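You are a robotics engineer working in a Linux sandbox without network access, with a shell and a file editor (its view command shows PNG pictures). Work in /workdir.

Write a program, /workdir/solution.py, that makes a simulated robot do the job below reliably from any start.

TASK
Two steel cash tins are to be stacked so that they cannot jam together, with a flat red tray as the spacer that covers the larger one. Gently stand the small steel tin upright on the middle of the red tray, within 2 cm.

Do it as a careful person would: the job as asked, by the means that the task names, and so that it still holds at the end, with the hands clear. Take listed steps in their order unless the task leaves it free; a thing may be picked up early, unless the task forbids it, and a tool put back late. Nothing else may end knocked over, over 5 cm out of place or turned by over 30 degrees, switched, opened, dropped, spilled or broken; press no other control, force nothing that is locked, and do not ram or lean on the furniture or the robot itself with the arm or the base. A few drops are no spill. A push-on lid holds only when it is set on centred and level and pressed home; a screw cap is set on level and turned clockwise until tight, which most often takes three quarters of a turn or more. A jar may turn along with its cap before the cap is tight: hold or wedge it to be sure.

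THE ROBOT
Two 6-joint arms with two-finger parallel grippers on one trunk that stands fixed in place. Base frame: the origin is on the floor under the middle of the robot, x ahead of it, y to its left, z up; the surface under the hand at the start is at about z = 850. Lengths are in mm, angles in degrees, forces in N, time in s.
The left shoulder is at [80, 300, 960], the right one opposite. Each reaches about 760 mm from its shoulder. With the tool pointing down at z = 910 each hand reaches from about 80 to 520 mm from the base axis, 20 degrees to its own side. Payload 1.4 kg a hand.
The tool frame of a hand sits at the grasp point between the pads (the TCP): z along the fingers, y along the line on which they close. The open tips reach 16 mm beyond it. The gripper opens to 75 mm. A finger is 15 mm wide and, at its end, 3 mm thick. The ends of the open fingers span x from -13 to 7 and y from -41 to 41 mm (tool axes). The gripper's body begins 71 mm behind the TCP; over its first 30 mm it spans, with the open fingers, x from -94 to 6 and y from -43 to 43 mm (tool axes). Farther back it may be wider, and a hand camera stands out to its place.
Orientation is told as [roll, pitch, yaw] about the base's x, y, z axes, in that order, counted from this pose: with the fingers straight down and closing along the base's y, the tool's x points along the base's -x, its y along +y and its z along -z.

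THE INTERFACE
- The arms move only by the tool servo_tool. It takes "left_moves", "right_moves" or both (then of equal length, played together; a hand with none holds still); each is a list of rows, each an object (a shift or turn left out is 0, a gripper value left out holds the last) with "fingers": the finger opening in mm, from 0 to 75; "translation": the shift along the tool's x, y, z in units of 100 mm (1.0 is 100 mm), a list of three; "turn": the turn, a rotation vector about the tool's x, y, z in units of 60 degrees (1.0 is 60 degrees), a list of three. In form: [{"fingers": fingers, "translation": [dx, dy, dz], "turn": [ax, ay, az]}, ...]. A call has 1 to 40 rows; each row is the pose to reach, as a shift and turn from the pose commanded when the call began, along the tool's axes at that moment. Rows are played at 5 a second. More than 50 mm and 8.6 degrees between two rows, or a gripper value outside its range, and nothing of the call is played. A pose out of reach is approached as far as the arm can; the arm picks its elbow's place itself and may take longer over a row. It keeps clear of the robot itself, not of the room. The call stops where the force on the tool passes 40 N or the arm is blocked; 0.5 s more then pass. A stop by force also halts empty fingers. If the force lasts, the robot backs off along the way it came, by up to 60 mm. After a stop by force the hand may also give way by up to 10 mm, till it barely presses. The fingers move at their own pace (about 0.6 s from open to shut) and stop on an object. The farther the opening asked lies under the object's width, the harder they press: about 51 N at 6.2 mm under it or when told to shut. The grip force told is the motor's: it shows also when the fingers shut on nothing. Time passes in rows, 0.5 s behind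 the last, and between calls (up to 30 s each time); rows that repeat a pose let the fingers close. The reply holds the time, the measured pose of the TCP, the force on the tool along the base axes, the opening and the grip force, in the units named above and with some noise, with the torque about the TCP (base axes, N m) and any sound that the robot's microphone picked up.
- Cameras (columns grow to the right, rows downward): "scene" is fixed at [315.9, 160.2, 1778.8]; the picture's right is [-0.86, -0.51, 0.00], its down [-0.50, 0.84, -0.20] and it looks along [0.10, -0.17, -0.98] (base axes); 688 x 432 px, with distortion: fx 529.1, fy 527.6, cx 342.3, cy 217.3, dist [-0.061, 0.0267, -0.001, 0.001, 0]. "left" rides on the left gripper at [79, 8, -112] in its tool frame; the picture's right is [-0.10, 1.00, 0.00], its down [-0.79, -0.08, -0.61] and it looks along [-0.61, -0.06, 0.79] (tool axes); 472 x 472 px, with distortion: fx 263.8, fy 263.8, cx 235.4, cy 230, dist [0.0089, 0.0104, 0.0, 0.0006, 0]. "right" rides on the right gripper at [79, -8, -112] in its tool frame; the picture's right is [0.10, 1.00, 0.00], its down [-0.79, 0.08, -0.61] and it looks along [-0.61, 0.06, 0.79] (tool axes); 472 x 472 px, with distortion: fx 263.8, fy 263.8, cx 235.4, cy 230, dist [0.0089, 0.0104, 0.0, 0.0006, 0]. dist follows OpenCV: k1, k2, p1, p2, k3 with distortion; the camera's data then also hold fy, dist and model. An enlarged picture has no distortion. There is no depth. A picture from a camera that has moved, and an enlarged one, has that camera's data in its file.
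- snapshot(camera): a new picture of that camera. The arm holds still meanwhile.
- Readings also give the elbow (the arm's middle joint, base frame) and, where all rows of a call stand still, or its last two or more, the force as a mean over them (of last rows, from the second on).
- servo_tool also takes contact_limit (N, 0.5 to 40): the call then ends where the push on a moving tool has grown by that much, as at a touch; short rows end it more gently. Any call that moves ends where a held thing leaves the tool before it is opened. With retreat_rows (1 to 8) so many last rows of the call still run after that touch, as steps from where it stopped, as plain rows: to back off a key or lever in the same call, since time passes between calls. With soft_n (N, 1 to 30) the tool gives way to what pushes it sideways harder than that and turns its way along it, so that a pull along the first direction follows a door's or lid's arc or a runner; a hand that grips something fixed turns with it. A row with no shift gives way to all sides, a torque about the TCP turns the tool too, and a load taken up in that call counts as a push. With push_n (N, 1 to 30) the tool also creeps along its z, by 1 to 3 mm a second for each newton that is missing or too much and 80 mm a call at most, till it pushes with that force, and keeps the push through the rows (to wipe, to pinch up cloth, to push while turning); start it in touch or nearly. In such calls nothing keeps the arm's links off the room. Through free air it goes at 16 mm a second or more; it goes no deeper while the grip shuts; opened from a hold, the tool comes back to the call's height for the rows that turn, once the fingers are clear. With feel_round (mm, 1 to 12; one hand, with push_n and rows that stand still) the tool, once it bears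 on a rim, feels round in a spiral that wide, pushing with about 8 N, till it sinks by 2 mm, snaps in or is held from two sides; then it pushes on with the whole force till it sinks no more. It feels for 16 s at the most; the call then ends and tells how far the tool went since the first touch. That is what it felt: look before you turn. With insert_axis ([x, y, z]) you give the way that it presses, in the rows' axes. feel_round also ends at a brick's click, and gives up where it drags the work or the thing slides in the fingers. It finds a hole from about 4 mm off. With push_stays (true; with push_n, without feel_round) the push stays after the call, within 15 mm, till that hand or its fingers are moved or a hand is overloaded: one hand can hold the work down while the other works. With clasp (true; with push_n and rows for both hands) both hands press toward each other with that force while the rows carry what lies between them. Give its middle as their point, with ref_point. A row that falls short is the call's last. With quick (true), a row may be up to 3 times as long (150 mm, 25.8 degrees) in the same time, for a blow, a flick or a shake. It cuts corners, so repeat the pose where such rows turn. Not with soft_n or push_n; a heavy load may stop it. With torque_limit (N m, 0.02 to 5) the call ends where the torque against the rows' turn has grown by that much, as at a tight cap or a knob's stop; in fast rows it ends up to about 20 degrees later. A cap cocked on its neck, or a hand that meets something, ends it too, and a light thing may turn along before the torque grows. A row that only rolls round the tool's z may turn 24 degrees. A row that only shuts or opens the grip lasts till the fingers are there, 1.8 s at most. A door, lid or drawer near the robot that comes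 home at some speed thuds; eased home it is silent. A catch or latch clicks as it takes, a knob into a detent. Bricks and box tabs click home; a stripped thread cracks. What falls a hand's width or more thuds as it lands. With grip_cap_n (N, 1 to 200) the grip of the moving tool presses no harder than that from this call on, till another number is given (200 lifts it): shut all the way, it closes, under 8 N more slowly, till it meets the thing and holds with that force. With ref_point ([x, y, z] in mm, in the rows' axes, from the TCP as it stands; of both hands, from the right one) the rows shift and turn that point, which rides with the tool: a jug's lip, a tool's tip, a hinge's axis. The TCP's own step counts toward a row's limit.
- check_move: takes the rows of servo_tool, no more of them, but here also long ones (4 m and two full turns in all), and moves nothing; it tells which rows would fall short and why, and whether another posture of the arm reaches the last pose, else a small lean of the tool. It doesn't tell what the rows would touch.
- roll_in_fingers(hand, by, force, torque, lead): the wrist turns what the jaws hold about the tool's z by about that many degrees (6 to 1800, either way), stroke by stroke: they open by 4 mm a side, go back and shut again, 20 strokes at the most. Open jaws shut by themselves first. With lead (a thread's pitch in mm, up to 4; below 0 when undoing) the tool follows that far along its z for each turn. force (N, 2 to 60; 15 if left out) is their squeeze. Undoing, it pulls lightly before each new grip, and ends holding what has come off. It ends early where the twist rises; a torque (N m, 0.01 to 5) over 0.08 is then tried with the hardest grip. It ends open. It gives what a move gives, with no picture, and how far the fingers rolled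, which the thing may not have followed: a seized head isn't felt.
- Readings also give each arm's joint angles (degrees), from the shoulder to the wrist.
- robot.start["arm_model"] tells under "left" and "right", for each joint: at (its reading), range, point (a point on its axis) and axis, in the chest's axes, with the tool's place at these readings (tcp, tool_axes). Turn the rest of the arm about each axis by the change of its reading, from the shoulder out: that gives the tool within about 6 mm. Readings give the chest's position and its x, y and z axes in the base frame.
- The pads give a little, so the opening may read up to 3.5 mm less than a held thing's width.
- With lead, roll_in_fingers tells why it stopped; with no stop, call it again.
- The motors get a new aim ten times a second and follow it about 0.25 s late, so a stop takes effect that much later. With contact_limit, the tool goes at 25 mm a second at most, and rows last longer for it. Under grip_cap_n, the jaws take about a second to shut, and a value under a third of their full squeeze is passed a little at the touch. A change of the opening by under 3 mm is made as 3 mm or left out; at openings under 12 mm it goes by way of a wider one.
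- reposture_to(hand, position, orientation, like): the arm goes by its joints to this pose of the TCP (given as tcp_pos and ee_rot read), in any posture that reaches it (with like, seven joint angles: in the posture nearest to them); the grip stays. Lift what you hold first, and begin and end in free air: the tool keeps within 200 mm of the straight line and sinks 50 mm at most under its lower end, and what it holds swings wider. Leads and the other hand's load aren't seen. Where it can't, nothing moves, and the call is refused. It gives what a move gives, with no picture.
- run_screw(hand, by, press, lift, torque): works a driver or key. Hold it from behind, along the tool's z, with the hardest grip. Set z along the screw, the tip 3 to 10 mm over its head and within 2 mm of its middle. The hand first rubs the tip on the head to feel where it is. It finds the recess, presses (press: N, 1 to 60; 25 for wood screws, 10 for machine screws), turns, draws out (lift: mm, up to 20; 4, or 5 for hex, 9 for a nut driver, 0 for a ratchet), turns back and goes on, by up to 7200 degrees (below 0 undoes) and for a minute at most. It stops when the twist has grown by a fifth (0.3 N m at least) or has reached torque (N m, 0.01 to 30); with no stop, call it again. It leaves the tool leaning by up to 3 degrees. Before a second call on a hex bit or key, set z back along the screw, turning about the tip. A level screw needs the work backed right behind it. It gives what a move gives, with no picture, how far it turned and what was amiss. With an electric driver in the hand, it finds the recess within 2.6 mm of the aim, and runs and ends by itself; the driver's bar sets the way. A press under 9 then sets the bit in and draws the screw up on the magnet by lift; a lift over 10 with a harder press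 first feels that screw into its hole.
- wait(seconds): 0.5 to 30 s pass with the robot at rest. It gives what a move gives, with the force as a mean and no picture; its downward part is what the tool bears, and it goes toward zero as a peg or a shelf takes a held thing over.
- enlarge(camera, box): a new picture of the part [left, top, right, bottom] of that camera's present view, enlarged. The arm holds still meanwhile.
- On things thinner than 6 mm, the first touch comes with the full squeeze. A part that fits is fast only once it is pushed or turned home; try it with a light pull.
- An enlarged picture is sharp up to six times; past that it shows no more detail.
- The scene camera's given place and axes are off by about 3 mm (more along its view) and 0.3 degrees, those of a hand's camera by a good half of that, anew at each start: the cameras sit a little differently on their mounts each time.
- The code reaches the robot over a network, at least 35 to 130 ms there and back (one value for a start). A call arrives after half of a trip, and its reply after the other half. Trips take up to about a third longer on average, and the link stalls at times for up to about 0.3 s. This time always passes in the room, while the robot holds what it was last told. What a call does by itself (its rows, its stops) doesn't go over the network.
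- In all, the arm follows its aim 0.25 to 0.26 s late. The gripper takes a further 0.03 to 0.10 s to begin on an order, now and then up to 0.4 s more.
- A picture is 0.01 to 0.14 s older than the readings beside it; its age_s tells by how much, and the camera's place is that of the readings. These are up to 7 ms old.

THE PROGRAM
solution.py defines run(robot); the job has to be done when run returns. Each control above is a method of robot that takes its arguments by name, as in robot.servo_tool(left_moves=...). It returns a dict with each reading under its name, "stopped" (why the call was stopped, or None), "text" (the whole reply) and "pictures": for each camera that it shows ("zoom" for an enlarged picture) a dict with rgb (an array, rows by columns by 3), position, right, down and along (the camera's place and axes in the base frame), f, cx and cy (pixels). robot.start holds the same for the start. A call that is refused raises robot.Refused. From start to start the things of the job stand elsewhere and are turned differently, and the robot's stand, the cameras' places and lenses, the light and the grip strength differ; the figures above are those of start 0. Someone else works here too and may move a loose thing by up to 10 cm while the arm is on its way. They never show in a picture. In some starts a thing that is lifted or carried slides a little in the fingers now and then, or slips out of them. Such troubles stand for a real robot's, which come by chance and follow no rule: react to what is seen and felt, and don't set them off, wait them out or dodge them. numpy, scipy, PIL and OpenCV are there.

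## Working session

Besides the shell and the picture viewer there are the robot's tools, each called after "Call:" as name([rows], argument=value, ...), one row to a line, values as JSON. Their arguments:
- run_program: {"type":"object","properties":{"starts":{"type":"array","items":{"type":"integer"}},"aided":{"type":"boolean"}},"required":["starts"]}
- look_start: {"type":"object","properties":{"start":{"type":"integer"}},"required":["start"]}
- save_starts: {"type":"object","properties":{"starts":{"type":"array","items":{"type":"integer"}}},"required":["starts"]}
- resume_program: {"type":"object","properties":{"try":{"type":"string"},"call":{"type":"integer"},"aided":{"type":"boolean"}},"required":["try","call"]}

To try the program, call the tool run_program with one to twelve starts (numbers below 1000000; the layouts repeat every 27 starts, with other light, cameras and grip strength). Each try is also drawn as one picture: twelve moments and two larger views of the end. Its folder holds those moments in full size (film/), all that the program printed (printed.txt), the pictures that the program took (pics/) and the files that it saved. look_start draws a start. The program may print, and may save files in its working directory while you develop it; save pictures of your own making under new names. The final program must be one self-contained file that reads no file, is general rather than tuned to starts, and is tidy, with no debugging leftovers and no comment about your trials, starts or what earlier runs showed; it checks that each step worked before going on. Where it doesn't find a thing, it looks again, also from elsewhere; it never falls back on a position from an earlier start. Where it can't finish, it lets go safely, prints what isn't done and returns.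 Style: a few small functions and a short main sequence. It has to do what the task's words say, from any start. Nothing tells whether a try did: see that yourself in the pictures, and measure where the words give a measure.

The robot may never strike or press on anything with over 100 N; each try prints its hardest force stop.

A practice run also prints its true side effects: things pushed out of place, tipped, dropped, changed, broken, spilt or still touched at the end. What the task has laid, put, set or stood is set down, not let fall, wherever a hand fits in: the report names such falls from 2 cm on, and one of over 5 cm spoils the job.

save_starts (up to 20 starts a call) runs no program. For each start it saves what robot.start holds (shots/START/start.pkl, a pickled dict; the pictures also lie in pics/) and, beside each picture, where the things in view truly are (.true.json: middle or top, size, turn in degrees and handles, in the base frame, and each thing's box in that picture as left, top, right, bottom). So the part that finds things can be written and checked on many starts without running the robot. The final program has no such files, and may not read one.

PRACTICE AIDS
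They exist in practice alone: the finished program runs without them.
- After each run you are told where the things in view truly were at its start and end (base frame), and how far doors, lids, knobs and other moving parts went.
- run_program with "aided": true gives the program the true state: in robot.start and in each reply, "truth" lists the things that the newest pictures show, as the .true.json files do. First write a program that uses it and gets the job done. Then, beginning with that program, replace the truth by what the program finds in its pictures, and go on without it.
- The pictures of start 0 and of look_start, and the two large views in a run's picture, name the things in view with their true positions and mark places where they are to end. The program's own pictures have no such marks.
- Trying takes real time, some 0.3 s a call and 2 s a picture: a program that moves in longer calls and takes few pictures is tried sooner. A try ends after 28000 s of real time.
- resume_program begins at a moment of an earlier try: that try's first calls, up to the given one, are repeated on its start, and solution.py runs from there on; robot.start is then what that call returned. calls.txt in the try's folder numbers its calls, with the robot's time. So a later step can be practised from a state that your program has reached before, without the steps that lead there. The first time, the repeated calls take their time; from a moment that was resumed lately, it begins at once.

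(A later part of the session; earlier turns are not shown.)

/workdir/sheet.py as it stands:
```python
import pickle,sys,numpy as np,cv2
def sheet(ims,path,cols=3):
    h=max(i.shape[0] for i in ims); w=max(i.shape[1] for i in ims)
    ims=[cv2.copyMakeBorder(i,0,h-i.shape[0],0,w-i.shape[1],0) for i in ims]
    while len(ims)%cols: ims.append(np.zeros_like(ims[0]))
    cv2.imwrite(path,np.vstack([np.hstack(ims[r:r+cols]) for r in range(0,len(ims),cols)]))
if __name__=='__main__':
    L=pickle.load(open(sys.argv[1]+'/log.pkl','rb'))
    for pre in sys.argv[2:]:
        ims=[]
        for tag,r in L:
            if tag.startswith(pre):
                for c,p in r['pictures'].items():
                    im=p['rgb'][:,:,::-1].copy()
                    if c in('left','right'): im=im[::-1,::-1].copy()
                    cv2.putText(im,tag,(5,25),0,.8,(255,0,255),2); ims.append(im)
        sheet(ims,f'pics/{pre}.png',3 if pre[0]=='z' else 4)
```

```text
truly, at the end (base frame, mm): cash tin middle [502.0, 99.0, 905.0], turned -91.0 degrees; cash tray middle [500.0, 100.0, 890.0], turned 0.0 degrees; hand vacuum middle [570.0, -359.0, 926.0], turned -85.0 degrees; coin middle [518.0, 125.0, 893.0], turned -137.0 degrees; coin middle [518.0, 99.0, 893.0], turned 6.0 degrees; cash tin middle [500.0, 100.0, 867.0], turned -90.0 degrees; coin middle [513.0, 72.0, 893.0], turned -123.0 degrees; hand vacuum power button middle [577.0, -439.0, 1002.0], slid to -0.0 (shut 0.0, open 2.0); humidifier dial middle [615.0, 285.0, 900.0], turned to 0.0 degrees (shut 0.0, open 120.0); dusters drawer middle [480.0, 136.0, 695.0], slid to 0.0 (shut 0.0, open 336.0); humidifier lid middle [713.0, 320.0, 1048.0], turned to -0.0 degrees (shut 0.0, open 100.0); humidifier middle [720.0,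 320.0, 945.0], turned -90.0 degrees; kitchen scale tare button middle [664.0, -5.0, 869.0], slid to -0.0 (shut 0.0, open 2.0); room shampoo bottle middle [830.0, -300.0, 924.0], turned -90.0 degrees; filling jug middle [657.0, 492.0, 920.0], turned 110.0 degrees; cleaners cupboard door middle [356.0, -369.0, 448.0], turned to 0.0 degrees (shut 0.0, open 100.0)
truly, parts that move: humidifier dial turns from 0 (shut) to 120 (open) degrees: 0 at the start, 0 to 0 on the way, 0 at the end; hand vacuum power button slides from 0 (shut) to 2 (open) mm: -0 at the start, -0 to -0 on the way, -0 at the end; dusters drawer slides from 0 (shut) to 336 (open) mm: 0 at the start, 0 to 0 on the way, 0 at the end; humidifier lid turns from 0 (shut) to 100 (open) degrees: -0 at the start, -0 to -0 on the way, -0 at the end; kitchen scale tare button slides from 0 (shut) to 2 (open) mm: -0 at the start, -0 to -0 on the way, -0 at the end; bin bags drawer slides from 0 (shut) to 336 (open) mm: 0 at the start, 0 to 0 on the way, 0 at the end; cleaners cupboard door turns from 0 (shut) to 100 (open) degrees: 0 at the start, 0 to 0 on the way, 0 at the end
md [460.  -49.5 945. ] off [ -3.5   2.6 -13.7] [1.9, -43.9, -1.3] F [-0.7, -0.2, -2.8] [-0.18, -0.03, -3.31] w 1.8 58.1 t 13.4 
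       [('tin', [455.0, -86.0, 906.0], -92.0, 6), ('tray', [500.0, 100.0, 890.0], 0.0, 0)]
pre cmd [450.  140.5 962.5] off [-2.2 -0.4 -6.6] [1.2, -43.9, -0.6] F [2.3, -3.2, 1.0] [4.16, -2.88, 0.38] w 1.8 58.2 t 16.6 
       [('tin', [445.0, 102.0, 932.0], -92.0, 6), ('tray', [500.0, 100.0, 890.0], 0.0, 0)]
carry cmd [500.  140.5 952.5] off [-6.7  2.3 -4.2] [0.9, -44.0, -0.4] F [-3.4, 0.6, -1.7] [-4.53, 1.46, -1.74] w 1.8 57.6 t 18.8 
       [('tin', [490.0, 103.0, 925.0], -92.0, 6), ('tray', [500.0, 100.0, 890.0], 0.0, 0)]
lower cmd [500.  140.5 936.5] off [-2.  -0.1  1.6] [0.4, -44.8, -0.1] F [0.5, -1.0, 1.2] [0.97, -1.15, 1.28] w 1.8 58.1 t 20.6 
lower6 cmd [500.  140.5 933.5] off [-1.7  0.   2.4] [0.3, -44.9, -0.1] F [0.6, 0.3, 1.2] [0.16, -0.84, 1.78] w 1.8 58.1 t 21.7 
lower3 cmd [500.  140.5 930.5] off [-2.3  0.   2.1] [0.4, -44.8, -0.2] F [-0.3, -1.2, 1.3] [-0.39, -0.58, 1.45] w 1.8 58.3 t 22.9 
       [('tin', [495.0, 101.0, 910.0], -92.0, 5), ('tray', [500.0, 100.0, 890.0], 0.0, 0)]
lower0 cmd [500.  140.5 927.5] off [-0.8 -0.4  3.9] [0.1, -45.2, 0.1] F [0.0, -0.8, 1.7] [-0.06, -0.46, 1.5] w 1.8 58.2 t 24.1 
lower-3 cmd [500.  140.5 924.5] off [ 0.6 -1.   6.1] [-0.3, -45.6, 0.3] F [-0.9, -1.1, 2.0] [-0.11, -0.71, 1.97] w 1.8 58.1 t 25.2 
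lower-6 cmd [500.  140.5 921.5] off [ 1.3 -1.3  8.5] [-0.5, -46.0, 0.5] F [0.6, -0.7, 2.1] [0.15, -0.29, 2.55] w 1.8 58.1 t 26.4 
lower-9 cmd [500.  140.5 918.5] off [ 3.2 -1.9 10.4] [-0.8, -46.4, 0.7] F [-0.6, -0.4, 2.7] [-0.73, -0.16, 3.07] w 1.8 58.4 t 27.5 
       [('tin', [501.0, 99.0, 907.0], -92.0, 3), ('tray', [500.0, 100.0, 890.0], 0.0, 0)]
lower-12 cmd [500.  140.5 915.5] off [ 3.8 -2.2 12.8] [-1.0, -46.7, 0.8] F [-0.5, -0.1, 3.6] [-0.24, -0.69, 3.54] w 1.8 58.2 t 28.7 
open cmd [500.  140.5 915.5] off [ 2.4 -1.7  7.4] [-0.5, -46.0, 0.5] F [0.8, 0.3, 1.7] [-0.08, -0.34, 2.1] w 15.7 0.1 t 29.9 
       [('tin', [502.0, 99.0, 905.0], -91.0, 0), ('tray', [500.0, 100.0, 890.0], 0.0, 0)]
off cmd [500.  140.5 977.5] off [-1.   0.  -8.5] [0.6, -44.3, -0.3] F [-0.3, -0.4, -2.8] None w 15.7 0.0 t 31.9 
off2 cmd [350.  200.5 997.5] off [ 3.1 -1.8  2.2] [-0.3, -45.4, 0.0] F [1.1, 0.6, 0.4] None w 15.7 0.0 t 34.0 
       [('tin', [502.0, 99.0, 905.0], -91.0, 0), ('tray', [500.0, 100.0, 890.0], 0.0, 0)]
       [('tin', [502.0, 99.0, 905.0], -91.0, 0), ('tray', [500.0, 100.0, 890.0], 0.0, 0)]

start 16: the program ran to its end; ended at 33 s after 34 calls; force stops 0; side effects: none; picture: runs/004_start16/film.png
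truly, at the start (base frame, mm): cash tin middle [460.0, -190.0, 867.0], turned -90.0 degrees; cash tray middle [500.0, 0.0, 890.0], turned 0.0 degrees; coin middle [476.0, -216.0, 855.0], turned -118.0 degrees; coin middle [476.0, -190.0, 855.0], turned 8.0 degrees; coin middle [476.0, -164.0, 855.0], turned -136.0 degrees; humidifier dial middle [615.0, 185.0, 900.0], turned to 0.0 degrees (shut 0.0, open 120.0); hand vacuum middle [570.0, -459.0, 926.0], turned -85.0 degrees; filling jug middle [657.0, 392.0, 920.0], turned 110.0 degrees; cash tin middle [500.0, 0.0, 867.0], turned -90.0 degrees; kitchen scale tare button middle [664.0, -105.0, 869.0], slid to -0.0 (shut 0.0, open 2.0); humidifier middle [720.0, 220.0, 945.0], turned -90.0 degrees; dusters drawer middle [480.0, 36.0, 695.0], slid to 0.0 (shut 0.0, open 336.0); humidifier lid middle [713.0, 220.0, 1048.0], turned to -0.0 degrees (shut 0.0, open 100.0); kitchen scale middle [750.0, -50.0, 859.0], turned -90.0 degrees; shampoo stock bottle middle [830.0, -280.0, 949.0], turned -90.0 degrees; room shampoo bottle middle [830.0, -400.0, 924.0], turned -90.0 degrees
truly, at the end (base frame, mm): cash tin middle [509.0, -3.0, 905.0], turned -90.0 degrees; cash tray middle [500.0, 0.0, 890.0], turned 0.0 degrees; coin middle [525.0, -28.0, 893.0], turned -119.0 degrees; cash tin middle [500.0, 0.0, 867.0], turned -90.0 degrees; coin middle [525.0, -2.0, 893.0], turned 7.0 degrees; coin middle [526.0, 24.0, 893.0], turned -137.0 degrees; humidifier dial middle [615.0, 185.0, 900.0], turned to 0.0 degrees (shut 0.0, open 120.0); filling jug middle [657.0, 392.0, 920.0], turned 110.0 degrees; kitchen scale tare button middle [664.0, -105.0, 869.0], slid to -0.0 (shut 0.0, open 2.0); humidifier middle [720.0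, 220.0, 945.0], turned -90.0 degrees; dusters drawer middle [480.0, 36.0, 695.0], slid to 0.0 (shut 0.0, open 336.0); humidifier lid middle [713.0, 220.0, 1048.0], turned to -0.0 degrees (shut 0.0, open 100.0); kitchen scale middle [750.0, -50.0, 859.0], turned -90.0 degrees; hand vacuum middle [570.0, -459.0, 926.0], turned -85.0 degrees
truly, parts that move: humidifier dial turns from 0 (shut) to 120 (open) degrees: 0 at the start, 0 to 0 on the way, 0 at the end; kitchen scale tare button slides from 0 (shut) to 2 (open) mm: -0 at the start, -0 to -0 on the way, -0 at the end; dusters drawer slides from 0 (shut) to 336 (open) mm: 0 at the start, 0 to 0 on the way, 0 at the end; humidifier lid turns from 0 (shut) to 100 (open) degrees: -0 at the start, -0 to -0 on the way, -0 at the end; bin bags drawer slides from 0 (shut) to 336 (open) mm: 0 at the start, 0 to 0 on the way, 0 at the end
500.0, 0.0, 890.0], 0.0, 0)]
lift cmd [ 460.  -230.5  945. ] off [ -4.6   1.2 -10.4] [-0.1, -43.4, 0.3] F [0.4, 0.2, -3.1] [0.09, 0.08, -3.34] w 2.1 55.4 t 12.3 
       [('tin', [453.0, -191.0, 915.0], -90.0, 3), ('tray', [500.0, 0.0, 890.0], 0.0, 0)]
pre cmd [450.  -40.5 959.2] off [-2.4 -0.3 -1.9] [-0.3, -44.4, 0.8] F [-3.0, -3.7, -2.0] [-4.57, -4.86, -2.44] w 2.1 55.0 t 15.5 
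       [('tin', [449.0, -10.0, 937.0], -89.0, 4), ('tray', [500.0, 0.0, 890.0], 0.0, 0)]
carry cmd [500.  -40.5 949.2] off [-4.4 -0.8 -0.6] [-0.3, -44.8, 0.1] F [-3.9, -3.1, -2.1] [-5.54, -3.7, -2.27] w 2.1 55.6 t 17.7 
       [('tin', [496.0, -8.0, 922.0], -90.0, 5), ('tray', [500.0, 0.0, 890.0], 0.0, 0)]
lower cmd [500.  -40.5 933.2] off [-2.2 -0.4  5.3] [-0.2, -44.8, 0.1] F [-0.2, 0.6, 1.8] [-0.09, 0.6, 1.77] w 2.1 55.0 t 19.5 
lower6 cmd [500.  -40.5 930.2] off [-1.7  0.2  6.1] [-0.2, -44.9, 0.0] F [-0.6, 0.3, 2.0] [-0.53, 0.53, 1.83] w 2.1 55.2 t 20.6 
lower3 cmd [500.  -40.5 927.2] off [0.3 1.6 8.4] [0.6, -45.4, -0.5] F [0.7, 1.1, 3.4] [2.16, 2.43, 2.55] w 2.1 55.0 t 21.8 
       [('tin', [501.0, -6.0, 910.0], -89.0, 5), ('tray', [500.0, 0.0, 890.0], 0.0, 0)]
lower0 cmd [500.  -40.5 924.2] off [ 1.9  3.  10.9] [1.2, -45.9, -0.8] F [0.4, 1.3, 2.8] [0.89, 1.61, 3.59] w 2.1 55.2 t 23.0 
lower-3 cmd [500.  -40.5 921.2] off [ 3.4  4.  13.3] [1.9, -46.3, -1.3] F [1.4, 1.1, 2.2] [0.88, 1.18, 4.03] w 2.1 55.4 t 24.1 
lower-6 cmd [500.  -40.5 918.2] off [ 4.4  5.  15.8] [2.3, -46.7, -1.6] F [0.6, 0.7, 4.7] [0.89, 1.45, 3.97] w 2.1 55.2 t 25.2 
lower-9 cmd [500.  -40.5 915.2] off [ 5.4  5.7 18.5] [2.7, -47.0, -1.9] F [1.4, 1.8, 4.6] [0.96, 1.14, 4.93] w 2.1 54.9 t 26.4 
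       [('tin', [507.0, -1.0, 909.0], -89.0, 6), ('tray', [500.0, 0.0, 890.0], 0.0, 0)]
lower-12 cmd [500.  -40.5 912.2] off [ 6.7  7.  20.9] [3.3, -47.5, -2.3] F [1.3, 1.4, 5.3] [0.99, 1.08, 5.49] w 2.2 54.6 t 27.6 
open cmd [500.  -40.5 912.2] off [ 7.6  8.3 22.8] [3.7, -47.8, -2.6] F [0.5, 0.4, 0.6] [1.42, 1.16, 0.94] w 16.1 0.1 t 28.9 
       [('tin', [511.0, 1.0, 905.0], -89.0, 0), ('tray', [500.0, 0.0, 890.0], 0.0, 0)]
off cmd [500.  -40.5 974.2] off [-4.3 -2.2 -9.2] [2.5, -46.9, -1.8] F [0.1, -0.9, -2.5] None w 16.1 0.0 t 30.9 
off2 cmd [ 350.  -100.5  994.2] off [ 0.6 -1.2 -9.3] [3.4, -47.5, -2.1] F [2.7, 3.0, 1.2] None w 16.1 0.1 t 33.1 
       [('tin', [509.0, -3.0, 905.0], -90.0, 0), ('tray', [500.0, 0.0, 890.0], 0.0, 0)]
       [('tin', [509.0, -3.0, 905.0], -90.0, 0), ('tray', [500.0, 0.0, 890.0], 0.0, 0)]

start 25: the program ran to its end; ended at 37 s after 34 calls; force stops 0; side effects: none; picture: runs/004_start25/film.png
truly, at the start (base frame, mm): cash tin middle [460.0, -40.0, 867.0], turned -90.0 degrees; cash tray middle [500.0, 150.0, 890.0], turned 0.0 degrees; cash tin middle [500.0, 150.0, 867.0], turned -90.0 degrees; hand vacuum middle [570.0, -309.0, 926.0], turned -85.0 degrees; hand vacuum power button middle [577.0, -389.0, 1002.0], slid to -0.0 (shut 0.0, open 2.0); coin middle [476.0, -66.0, 855.0], turned -118.0 degrees; coin middle [476.0, -40.0, 855.0], turned 8.0 degrees; coin middle [476.0, -14.0, 855.0], turned -136.0 degrees; humidifier middle [720.0, 370.0, 945.0], turned -90.0 degrees; filling jug middle [657.0, 542.0, 920.0], turned 110.0 degrees; kitchen scale tare button middle [664.0, 45.0, 869.0], slid to -0.0 (shut 0.0, open 2.0); kitchen scale middle [750.0, 100.0, 859.0], turned -90.0 degrees;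 room shampoo bottle middle [830.0, -250.0, 924.0], turned -90.0 degrees; cleaners cupboard door middle [356.0, -319.0, 448.0], turned to 0.0 degrees (shut 0.0, open 100.0); bottle cap middle [830.0, -250.0, 989.0], turned -90.0 degrees
truly, at the end (base frame, mm): cash tin middle [501.0, 150.0, 905.0], turned -91.0 degrees; cash tray middle [500.0, 150.0, 890.0], turned 0.0 degrees; hand vacuum middle [570.0, -309.0, 926.0], turned -85.0 degrees; coin middle [518.0, 167.0, 893.0], turned -139.0 degrees; cash tin middle [500.0, 150.0, 867.0], turned -90.0 degrees; coin middle [520.0, 130.0, 895.0], turned -117.0 degrees; coin middle [517.0, 123.0, 893.0], turned 6.0 degrees; hand vacuum power button middle [577.0, -389.0, 1002.0], slid to -0.0 (shut 0.0, open 2.0); humidifier dial middle [615.0, 335.0, 900.0], turned to 0.0 degrees (shut 0.0, open 120.0); humidifier lid middle [713.0, 370.0, 1048.0], turned to -0.0 degrees (shut 0.0, open 100.0); kitchen scale tare button middle [664.0, 45.0, 869.0], slid to -0.0 (shut 0.0, open 2.0); humidifier middle [720.0, 370.0, 945.0], turned -90.0 degrees; filling jug middle [657.0, 542.0, 920.0], turned 110.0 degrees; room shampoo bottle middle [830.0, -250.0, 924.0], turned -90.0 degrees; cleaners cupboard door middle [356.0, -319.0, 448.0], turned to 0.0 degrees (shut 0.0, open 100.0); kitchen scale middle [750.0, 100.0, 859.0], turned -90.0 degrees
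truly, parts that move: hand vacuum power button slides from 0 (shut) to 2 (open) mm: -0 at the start, -0 to -0 on the way, -0 at the end; kitchen scale tare button slides from 0 (shut) to 2 (open) mm: -0 at the start, -0 to -0 on the way, -0 at the end; cleaners cupboard door turns from 0 (shut) to 100 (open) degrees: 0 at the start, 0 to 0 on the way, 0 at the end; humidifier lid turns from 0 (shut) to 100 (open) degrees: -0 at the start, -0 to -0 on the way, -0 at the end; humidifier dial turns from 0 (shut) to 120 (open) degrees: 0 at the start, 0 to 0 on the way, 0 at the end
.60e+02 5.00e-01 9.45e+02] off [ -3.7   2.6 -13.9] [1.9, -43.7, -1.4] F [-0.1, 0.7, -3.1] [-0.43, 0.42, -3.69] w 2.1 49.6 t 14.0 
       [('tin', [454.0, -33.0, 907.0], -91.0, 4), ('tray', [500.0, 150.0, 890.0], 0.0, 0)]
pre cmd [450.  190.5 960.8] off [-3.1  0.1 -5. ] [1.0, -43.7, -0.5] F [2.8, -1.5, 0.8] [4.0, -2.31, 0.85] w 2.1 49.8 t 17.4 
       [('tin', [444.0, 151.0, 935.0], -91.0, 3), ('tray', [500.0, 150.0, 890.0], 0.0, 0)]
carry cmd [500.  190.5 950.8] off [-6.7  1.6 -5.1] [0.8, -43.8, -0.4] F [-3.5, 0.0, -1.4] [-4.44, 0.98, -1.63] w 2.1 50.6 t 19.8 
       [('tin', [490.0, 153.0, 926.0], -91.0, 2), ('tray', [500.0, 150.0, 890.0], 0.0, 0)]
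lower cmd [500.  190.5 934.8] off [-2.6  0.3  2.3] [0.4, -44.7, -0.1] F [0.5, -0.4, 0.8] [0.01, -0.46, 1.53] w 2.1 51.0 t 21.8 
lower6 cmd [500.  190.5 931.8] off [-1.9  0.5  2.3] [0.4, -44.7, -0.1] F [-1.5, 0.5, 0.3] [-1.33, -0.18, 1.22] w 2.1 49.9 t 23.0 
lower3 cmd [500.  190.5 928.8] off [-1.8  0.1  2.7] [0.4, -44.8, -0.1] F [-0.5, 0.2, 1.6] [0.49, -0.27, 2.37] w 2.1 49.8 t 24.2 
       [('tin', [496.0, 151.0, 911.0], -91.0, 2), ('tray', [500.0, 150.0, 890.0], 0.0, 0)]
lower0 cmd [500.  190.5 925.8] off [-2.   0.1  2.1] [0.4, -44.7, -0.1] F [-0.4, 0.4, 1.0] [-0.1, -0.4, 1.39] w 2.1 50.0 t 25.6 
lower-3 cmd [500.  190.5 922.8] off [-0.8  0.1  3.3] [0.3, -45.0, 0.0] F [-0.2, 0.0, 1.8] [0.78, -1.25, 2.44] w 2.1 50.0 t 26.8 
lower-6 cmd [500.  190.5 919.8] off [ 0.5 -0.5  5.7] [0.1, -45.4, 0.1] F [-0.1, -0.4, 1.5] [-0.21, -0.64, 2.34] w 2.1 49.6 t 28.0 
lower-9 cmd [500.  190.5 916.8] off [ 1.2 -0.7  8. ] [-0.1, -45.7, 0.2] F [0.3, -1.1, 2.8] [-0.3, -0.4, 3.23] w 2.1 50.2 t 29.2 
       [('tin', [499.0, 150.0, 906.0], -91.0, 1), ('tray', [500.0, 150.0, 890.0], 0.0, 0)]
lower-12 cmd [500.  190.5 913.8] off [ 2.3 -1.7 10.4] [-0.5, -46.1, 0.4] F [-0.7, -1.0, 3.6] [-0.96, 0.26, 3.45] w 2.1 49.8 t 30.6 
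open cmd [500.  190.5 913.8] off [ 2.2 -1.2 10.1] [-0.5, -46.1, 0.4] F [-0.3, -0.5, 2.8] [-0.27, -0.6, 2.79] w 16.2 0.0 t 31.9 
       [('tin', [501.0, 150.0, 905.0], -91.0, 0), ('tray', [500.0, 150.0, 890.0], 0.0, 0)]
off cmd [500.  190.5 975.8] off [-0.3  0.1 -8. ] [0.3, -44.2, -0.2] F [0.0, 1.2, -2.0] None w 16.2 0.0 t 34.0 
off2 cmd [350.  250.5 995.8] off [ 2.9 -0.9  2.5] [-0.2, -45.6, 0.4] F [1.9, -1.5, 1.1] None w 16.2 0.1 t 36.3 
       [('tin', [501.0, 150.0, 905.0], -91.0, 0), ('tray', [500.0, 150.0, 890.0], 0.0, 0)]
       [('tin', [501.0, 150.0, 905.0], -91.0, 0), ('tray', [500.0, 150.0, 890.0], 0.0, 0)]

start 26: the program ran to its end; ended at 35 s after 34 calls; force stops 0; side effects: none; picture: runs/004_start26/film.png
truly, at the start (base frame, mm): cash tin middle [460.0, -140.0, 867.0], turned -90.0 degrees; cash tray middle [500.0, 50.0, 890.0], turned 0.0 degrees; coin middle [476.0, -166.0, 855.0], turned -118.0 degrees; coin middle [476.0, -140.0, 855.0], turned 8.0 degrees; coin middle [476.0, -114.0, 855.0], turned -136.0 degrees; humidifier dial middle [615.0, 235.0, 900.0], turned to 0.0 degrees (shut 0.0, open 120.0); hand vacuum middle [570.0, -409.0, 926.0], turned -85.0 degrees; cash tin middle [500.0, 50.0, 867.0], turned -90.0 degrees; filling jug middle [657.0, 442.0, 920.0], turned 110.0 degrees; humidifier middle [720.0, 270.0, 945.0], turned -90.0 degrees; humidifier lid middle [713.0, 270.0, 1048.0], turned to -0.0 degrees (shut 0.0, open 100.0); kitchen scale tare button middle [664.0, -55.0, 869.0], slid to -0.0 (shut 0.0, open 2.0); room shampoo bottle middle [830.0, -350.0, 924.0], turned -90.0 degrees; shampoo stock bottle middle [830.0, -230.0, 949.0], turned -90.0 degrees; bottle cap middle [830.0, -350.0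, 989.0], turned -90.0 degrees
truly, at the end (base frame, mm): cash tin middle [503.0, 41.0, 909.0], turned -90.0 degrees; cash tray middle [501.0, 51.0, 890.0], turned 0.0 degrees; coin middle [521.0, 13.0, 899.0], turned -118.0 degrees; coin middle [519.0, 40.0, 897.0], turned 7.0 degrees; cash tin middle [501.0, 50.0, 867.0], turned -90.0 degrees; coin middle [519.0, 67.0, 894.0], turned -136.0 degrees; humidifier dial middle [615.0, 235.0, 900.0], turned to 0.0 degrees (shut 0.0, open 120.0); filling jug middle [657.0, 442.0, 920.0], turned 110.0 degrees; kitchen scale tare button middle [664.0, -55.0, 869.0], slid to -0.0 (shut 0.0, open 2.0); humidifier middle [720.0, 270.0, 945.0], turned -90.0 degrees; humidifier lid middle [713.0, 270.0, 1048.0], turned to -0.0 degrees (shut 0.0, open 100.0); kitchen scale middle [750.0, 0.0, 859.0], turned -90.0 degrees; hand vacuum middle [570.0, -409.0, 926.0], turned -85.0 degrees
truly, parts that move: humidifier dial turns from 0 (shut) to 120 (open) degrees: 0 at the start, 0 to 0 on the way, 0 at the end; humidifier lid turns from 0 (shut) to 100 (open) degrees: -0 at the start, -0 to -0 on the way, -0 at the end; kitchen scale tare button slides from 0 (shut) to 2 (open) mm: -0 at the start, -0 to -0 on the way, -0 at the end
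, 890.0], 0.0, 0)]
lift cmd [ 460.  -180.5  945. ] off [ -4.2  -0.7 -10.1] [-0.4, -43.6, 0.4] F [0.7, 0.1, -3.7] [0.79, -0.18, -3.49] w 2.1 58.2 t 13.1 
       [('tin', [449.0, -147.0, 911.0], -87.0, 4), ('tray', [500.0, 50.0, 890.0], 0.0, 0)]
pre cmd [450.    9.5 963.1] off [-2.2 -1.4 -1.4] [-0.3, -44.6, 0.5] F [-3.7, -4.4, -2.1] [-4.17, -5.29, -2.17] w 2.1 57.9 t 16.4 
       [('tin', [447.0, 33.0, 936.0], -87.0, 5), ('tray', [500.0, 50.0, 890.0], 0.0, 0)]
carry cmd [500.    9.5 953.1] off [-2.2  1.1  0.5] [-0.1, -45.2, -0.1] F [-4.0, -2.4, -1.2] [-3.99, -3.66, -1.92] w 2.1 58.0 t 18.8 
       [('tin', [495.0, 38.0, 927.0], -88.0, 5), ('tray', [500.0, 50.0, 890.0], 0.0, 0)]
lower cmd [500.    9.5 937.1] off [-2.8  0.2  3.6] [-0.3, -45.1, 0.0] F [0.2, 0.9, 1.0] [0.2, 0.68, 1.52] w 2.1 58.2 t 20.7 
lower6 cmd [500.    9.5 934.1] off [-2.1  0.3  4.7] [-0.2, -45.2, -0.1] F [-0.6, 0.4, 1.5] [-0.47, 0.7, 1.69] w 2.1 58.1 t 21.9 
lower3 cmd [500.    9.5 931.1] off [-2.1  0.2  5.2] [-0.2, -45.2, -0.1] F [-0.5, 0.7, 1.0] [0.93, 1.88, 1.84] w 2.1 57.8 t 23.1 
       [('tin', [495.0, 37.0, 910.0], -88.0, 5), ('tray', [500.0, 50.0, 890.0], 0.0, 0)]
lower0 cmd [500.    9.5 928.1] off [-0.8  1.2  7.8] [0.2, -45.5, -0.4] F [0.0, 0.9, 2.3] [0.32, 1.52, 1.77] w 2.1 57.7 t 24.5 
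lower-3 cmd [500.    9.5 925.1] off [ 0.   1.9 10.5] [0.5, -45.8, -0.5] F [1.7, 2.1, 3.8] [1.49, 2.99, 4.24] w 2.1 57.7 t 25.7 
lower-6 cmd [500.    9.5 922.1] off [ 0.5  2.2 13.4] [0.6, -45.9, -0.5] F [1.8, 3.3, 4.8] [1.85, 2.99, 5.01] w 2.1 58.0 t 26.9 
lower-9 cmd [500.    9.5 919.1] off [ 1.1  3.  16.5] [0.7, -46.2, -0.6] F [4.5, 4.1, 6.5] [3.12, 4.6, 7.01] w 2.1 58.4 t 28.1 
       [('tin', [499.0, 40.0, 910.0], -87.0, 4), ('tray', [500.0, 50.0, 890.0], 0.0, 0)]
lower-12 cmd [500.    9.5 916.1] off [ 1.9  3.3 19.5] [1.0, -46.5, -0.6] F [2.5, 4.4, 7.0] [2.92, 3.83, 7.34] w 2.1 58.2 t 29.4 
open cmd [500.    9.5 916.1] off [ 3.   3.  17.8] [1.5, -47.0, -1.0] F [1.6, 1.9, 4.0] [1.75, 3.08, 4.82] w 15.9 0.0 t 30.6 
       [('tin', [502.0, 42.0, 909.0], -88.0, 5), ('tray', [501.0, 50.0, 890.0], 0.0, 0)]
off cmd [500.    9.5 978.1] off [-0.9 -0.2  1.2] [-0.1, -45.4, 0.2] F [-3.2, -3.1, -2.4] None w 16.2 0.1 t 32.8 
off2 cmd [350.  -50.5 998.1] off [ 0.7  1.1 -2.2] [0.1, -44.7, 0.2] F [2.1, 1.8, 1.2] None w 16.2 0.0 t 35.0 
       [('tin', [503.0, 41.0, 909.0], -90.0, 6), ('tray', [501.0, 51.0, 890.0], 0.0, 0)]
       [('tin', [503.0, 41.0, 909.0], -90.0, 6), ('tray', [501.0, 51.0, 890.0], 0.0, 0)]
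```

```bash
cd /workdir; sed -n 1,17p runs/004_start3/printed.txt | cut -c1-900; echo; for s in 25 26 12; do sed -n 4,13p runs/004_start$s/printed.txt | cut -c1-200; done; cat > errs.py <<'E'
import pickle,glob,numpy as np,sys
from scipy.spatial.transform import Rotation as Rot
np.set_printoptions(precision=0,suppress=True,linewidth=200)
for d in sorted(glob.glob('runs/004_*')):
    L=pickle.load(open(d+'/log.pkl','rb')); out=[]
    for i,(tag,r) in enumerate(L):
        if tag in('h_grip','h_lift','h_pre','h_carry'):
            h=list(r['pictures'])[0]; m=L[i-1][1]
            t=[t for t in r['truth'] if t['name']=='cash tin' and t['size'][0]<90]
            if t: out.append(f"{tag[2:]} {np.array(t[0]['centre'])+[0,40.5 if h=='left' else -40.5,17]-m[h+'_tcp_pos']} {t[0]['tilt']}")
    print(d[9:],h,*out,sep=' | ')
E
python3 errs.py
```

```text
       [('tin', [510.0, -90.0, 867.0], -90.0, 0), ('tray', [550.0, 100.0, 890.0], 0.0, 0)]
up cmd [393.6 300.3 962.3] off [-1.2  0.5 -7.1] [-0.6, 1.7, -0.1] F [-2.4, 0.0, -2.4] None w 75.0 0.1 t 1.4 
{'stopped': None, 'text': 'left hand would fall short: row 2, 3 (row 2: the arm is stretched; short by 167.0 mm and 0.0 degrees; no clear posture reaches the last pose from here)', 'left hand would fall short': 'row 2, 3 (row 2: the arm is stretched; short by 167.0 mm and 0.0 degrees; no clear posture reaches the last pose from here)', 'truth': [{'name': 'cash tin', 'centre': [510.0, -90.0, 867.0], 'size': [84.0, 68.0, 34.0], 'yaw': -90.0, 'tilt': 0, 'foot_top_z': [850.0, 884.0]}, {'name': 'cash tray', 'centre': [550.0, 100.0, 890.0], 'size': [160.0, 110.0, 12.0], 'yaw': 0.0, 'tilt': 0, 'foot_top_z': [884.0, 896.0]}, {'name': 'coin', 'centre': [526.0, -116.0, 855.0], 'size': [23.0, 23.0, 2.0], 'yaw': -118.0, 'tilt': 0, 'foot_top_z':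 [854.0, 856.0]}, {'name': 'coin', 'centre': [526.0, -90.0, 855.0], 'size': [23.0, 23.0, 2.0], 'yaw': 8.0, 'tilt': 0, 'foot_top_z': [854.0, 856.0]}, {'name': 
stand cmd [440.  -49.5 960. ] off [0.4 0.6 1.3] [-0.3, -44.8, 0.0] F [-0.9, 2.8, 0.0] [-1.48, 2.05, -0.59] w 44.0 0.1 t 5.6 
       [('tin', [510.0, -90.0, 867.0], -90.0, 0), ('tray', [550.0, 100.0, 890.0], 0.0, 0)]
hover cmd [500.  -49.5 925. ] off [-3.6  3.7  3.4] [0.3, -44.8, 0.2] F [-4.9, 4.0, -1.4] [-6.11, 5.99, -1.29] w 44.0 0.1 t 7.4 
       [('tin', [510.0, -90.0, 867.0], -90.0, 0), ('tray', [550.0, 100.0, 890.0], 0.0, 0)]
down cmd [510.  -49.5 880. ] off [-0.2 -0.3  9.5] [-0.8, -45.7, 0.9] F [-0.9, -0.8, 1.3] [-0.15, -1.02, 1.88] w 44.0 0.1 t 9.8 
       [('tin', [510.0, -90.0, 867.0], -90.0, 0), ('tray', [550.0, 100.0, 890.0], 0.0, 0)]
grip cmd [510.  -49.5 880. ] off [-0.5  0.2  6.9] [-0.6, -45.6, 0.6] F [-3.2, 3.0, 0.8] [-1.7, 1.08, 0.96] w 1.6 53.1 t 11.4 
       [('tin', [512.0, -99.0, 872.0], -88.0, 6), ('tray', [550.0, 100.0, 890.0], 0.0, 0)]
lift cmd [510.  -49.5 945. ] off [  0.3  -0.3 -24.4] [0.8, -44.6, -0.4] F [-0.6, -0.1, -0.2] None w 0.0 40.7 t 13.3 stopped in row 5 (left hand): the held thing left the tool; the commanded pose is now the measured one
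   !! ['stopped in row 5 (left hand): the held thing left the tool; the commanded pose is now the measured one']
       [('tin', [508.0, -94.0, 867.0], -88.0, 0), ('tray', [550.0, 100.0, 890.0], 0.0, 0)]
pre cmd [500.  140.5 959.9] off [ -0.7  -1.5 -25.7] [1.2, -44.1, -0.3] F [4.5, -3.3, 0.8] [4.94, -3.02, 0.43] w 0.0 40.9 t 16.5 
       [('tin', [508.0, -94.0, 867.0], -88.0, 0), ('tray', [550.0, 100.0, 890.0], 0.0, 0)]
carry cmd [550.  140.5 949.9] off [ -3.3  -1.  -21.9] [0.7, -44.7, -0.1] F [-5.0, 1.5, -0.6] [-5.63, 1.58, -0.79] w 0.0 40.7 t 18.8 

stand cmd [3.9e+02 5.0e-01 9.6e+02] off [-2.7  2.6 -0.9] [0.4, -44.5, -0.8] F [-0.5, 3.0, -0.2] [-2.6, 4.34, -1.33] w 44.1 0.1 t 5.3 
       [('tin', [460.0, -40.0, 867.0], -90.0, 0), ('tray', [500.0, 150.0, 890.0], 0.0, 0)]
hover cmd [4.50e+02 5.00e-01 9.25e+02] off [-2.7  2.5  0.8] [0.4, -45.0, -0.3] F [-2.9, 2.4, 0.0] [-4.07, 4.3, -0.81] w 44.1 0.0 t 7.3 
       [('tin', [460.0, -40.0, 867.0], -90.0, 0), ('tray', [500.0, 150.0, 890.0], 0.0, 0)]
down cmd [4.6e+02 5.0e-01 8.8e+02] off [-0.1 -1.6  7. ] [-0.5, -45.6, 0.3] F [-0.4, -0.8, 1.1] [-0.59, -0.33, 2.2] w 44.1 0.0 t 9.9 
       [('tin', [460.0, -40.0, 867.0], -90.0, 0), ('tray', [500.0, 150.0, 890.0], 0.0, 0)]
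grip cmd [4.6e+02 5.0e-01 8.8e+02] off [ 1.9 -3.4  7.8] [-1.4, -46.2, 1.0] F [-0.4, 1.8, 1.1] [-0.78, 0.18, 2.08] w 2.1 50.5 t 11.5 
       [('tin', [461.0, -40.0, 867.0], -91.0, 1), ('tray', [500.0, 150.0, 890.0], 0.0, 0)]
lift cmd [4.60e+02 5.00e-01 9.45e+02] off [ -3.7   2.6 -13.9] [1.9, -43.7, -1.4] F [-0.1, 0.7, -3.1] [-0.43, 0.42, -3.69] w 2.1 49.6 t 14.0 
       [('tin', [454.0, -33.0, 907.0], -91.0, 4), ('tray', [500.0, 150.0, 890.0], 0.0, 0)]
stand cmd [ 390.  -180.5  960. ] off [-0.6 -0.2 -0.6] [-0.2, -44.5, 0.1] F [3.5, 1.2, 2.3] [3.48, 1.21, 1.37] w 44.1 0.0 t 4.4 
       [('tin', [460.0, -140.0, 867.0], -90.0, 0), ('tray', [500.0, 50.0, 890.0], 0.0, 0)]
hover cmd [ 450.  -180.5  925. ] off [-4.3  0.1  0.5] [0.1, -44.9, -0.5] F [-3.5, -0.6, -0.6] [-4.47, -0.95, -0.57] w 44.1 0.2 t 6.3 
       [('tin', [460.0, -140.0, 867.0], -90.0, 0), ('tray', [500.0, 50.0, 890.0], 0.0, 0)]
down cmd [ 460.  -180.5  880. ] off [3.2 2.  8.3] [0.7, -46.0, -0.6] F [-1.6, 0.7, 2.4] [-1.15, 0.29, 3.15] w 44.1 0.2 t 8.9 
       [('tin', [460.0, -140.0, 867.0], -90.0, 0), ('tray', [500.0, 50.0, 890.0], 0.0, 0)]
grip cmd [ 460.  -180.5  880. ] off [ 5.9  4.4 10.1] [1.7, -46.8, -1.2] F [0.0, -0.2, 4.2] [-0.19, 0.36, 3.6] w 2.1 57.8 t 10.6 
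       [('tin', [461.0, -142.0, 868.0], -87.0, 1), ('tray', [500.0, 50.0, 890.0], 0.0, 0)]
lift cmd [ 460.  -180.5  945. ] off [ -4.2  -0.7 -10.1] [-0.4, -43.6, 0.4] F [0.7, 0.1, -3.7] [0.79, -0.18, -3.49] w 2.1 58.2 t 13.1 
       [('tin', [449.0, -147.0, 911.0], -87.0, 4), ('tray', [500.0, 50.0, 890.0], 0.0, 0)]
stand cmd [4.4e+02 5.0e-01 9.6e+02] off [-3.1  3.2  0. ] [-0.1, -44.4, -0.2] F [-3.1, 3.5, -1.3] [-4.11, 4.65, -1.27] w 43.9 0.1 t 5.2 
       [('tin', [510.0, -40.0, 867.0], -90.0, 0), ('tray', [550.0, 150.0, 890.0], 0.0, 0)]
hover cmd [5.00e+02 5.00e-01 9.25e+02] off [-4.   1.1  2. ] [0.1, -44.9, 0.1] F [-4.8, 4.4, -0.6] [-5.69, 4.45, -0.62] w 43.9 0.1 t 7.1 
       [('tin', [510.0, -40.0, 867.0], -90.0, 0), ('tray', [550.0, 150.0, 890.0], 0.0, 0)]
down cmd [5.1e+02 5.0e-01 8.8e+02] off [ 0.1 -2.2  9.4] [-0.6, -45.7, 0.6] F [0.1, -0.4, 2.6] [-0.4, -0.58, 2.41] w 43.9 0.0 t 9.5 
       [('tin', [510.0, -40.0, 867.0], -90.0, 0), ('tray', [550.0, 150.0, 890.0], 0.0, 0)]
grip cmd [5.1e+02 5.0e-01 8.8e+02] off [ 1.3 -3.6  8.6] [-1.0, -46.0, 0.9] F [0.1, -1.9, 2.8] [0.25, -0.91, 2.09] w 2.2 54.3 t 10.9 
       [('tin', [512.0, -33.0, 867.0], -89.0, 1), ('tray', [550.0, 150.0, 890.0], 0.0, 0)]
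lift cmd [5.10e+02 5.00e-01 9.45e+02] off [ -3.4   1.8 -15.6] [1.7, -43.7, -1.1] F [0.7, -0.4, -3.1] [0.15, -0.49, -2.93] w 2.2 53.9 t 13.3 
       [('tin', [506.0, -28.0, 906.0], -89.0, 3), ('tray', [550.0, 150.0, 890.0], 0.0, 0)]
start1 | left | grip [ 0.  2. -2.] 0 | lift [-0.  2. -4.] 3 | pre [-1. -1. -4.] 3 | carry [-0. -2. -4.] 2
start10 | left | grip [ 0.  4. -4.] 2 | lift [-1.  6. -6.] 5 | pre [-2.  2. -6.] 5 | carry [-1.  0. -6.] 4
start12 | left | grip [ 1. 11. -5.] 1 | lift [-1. 10. -6.] 3 | pre [-4.  4. -4.] 1 | carry [ -3.   4. -10.] 6
start13 | left | grip [ 0.  7. -3.] 0 | lift [-1.  7. -5.] 2 | pre [-3. -0. -2.] 2 | carry [-3.  0. -0.] 2
start15 | left | grip [-2.  0. -4.] 1 | lift [-2.  1. -8.] 6 | pre [-3.  2. -7.] 6 | carry [-3.  1. -6.] 6
start16 | right | grip [-2. -2. -1.] 1 | lift [-2. -2. -3.] 3 | pre [  1. -10.  -3.] 4 | carry [  0.  -7. -10.] 5
start25 | left | grip [-1.  3. -4.] 1 | lift [-2.  4. -7.] 4 | pre [-3.  1. -4.] 3 | carry [-3.  1. -3.] 2
start26 | right | grip [-5. -6. -5.] 1 | lift [-7. -6. -7.] 4 | pre [ -1. -16.  -9.] 5 | carry [ -3. -13. -10.] 5
start3 | left | grip [ 2. -9.  2.] 6 | lift [ -2.  -4. -37.] 0 | pre [   9. -192.  -50.] 0 | carry [ -39. -193.  -44.] 0
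start7 | left | grip [-0. -3.  0.] 2 | lift [-1. -4. -2.] 2 | pre [ 0. -2.  1.] 2 | carry [ 1. -2.  1.] 2
start8 | right | grip [0. 5. 0.] 3 | lift [-1.  4.  0.] 3 | pre [-2.  5. -0.] 4 | carry [-2.  6. -2.] 4
start9 | right | grip [-0. -1. -2.] 1 | lift [-2. -2. -3.] 3 | pre [ 1. -7. -4.] 3 | carry [-1. -4. -4.] 3
```

```bash
cd /workdir; cat > v1.py <<'E'
import pickle,glob,numpy as np,cv2,sys
from sheet import sheet
ims=[]
for s in (3,8,15,16):
    L=pickle.load(open(f'runs/004_start{s}/log.pkl','rb'))
    for tag,r in L:
        if tag in('h_stand','h_hover','h_pre','h_carry'):
            p=list(r['pictures'].values())[0]; im=p['rgb'][::-1,::-1,::-1][150:].copy()
            cv2.putText(im,f'{s} {tag}',(5,25),0,.8,(255,0,255),2); ims.append(im)
sheet(ims,'pics/a.png',4)
E
python3 v1.py
```

```text
(no output)
```

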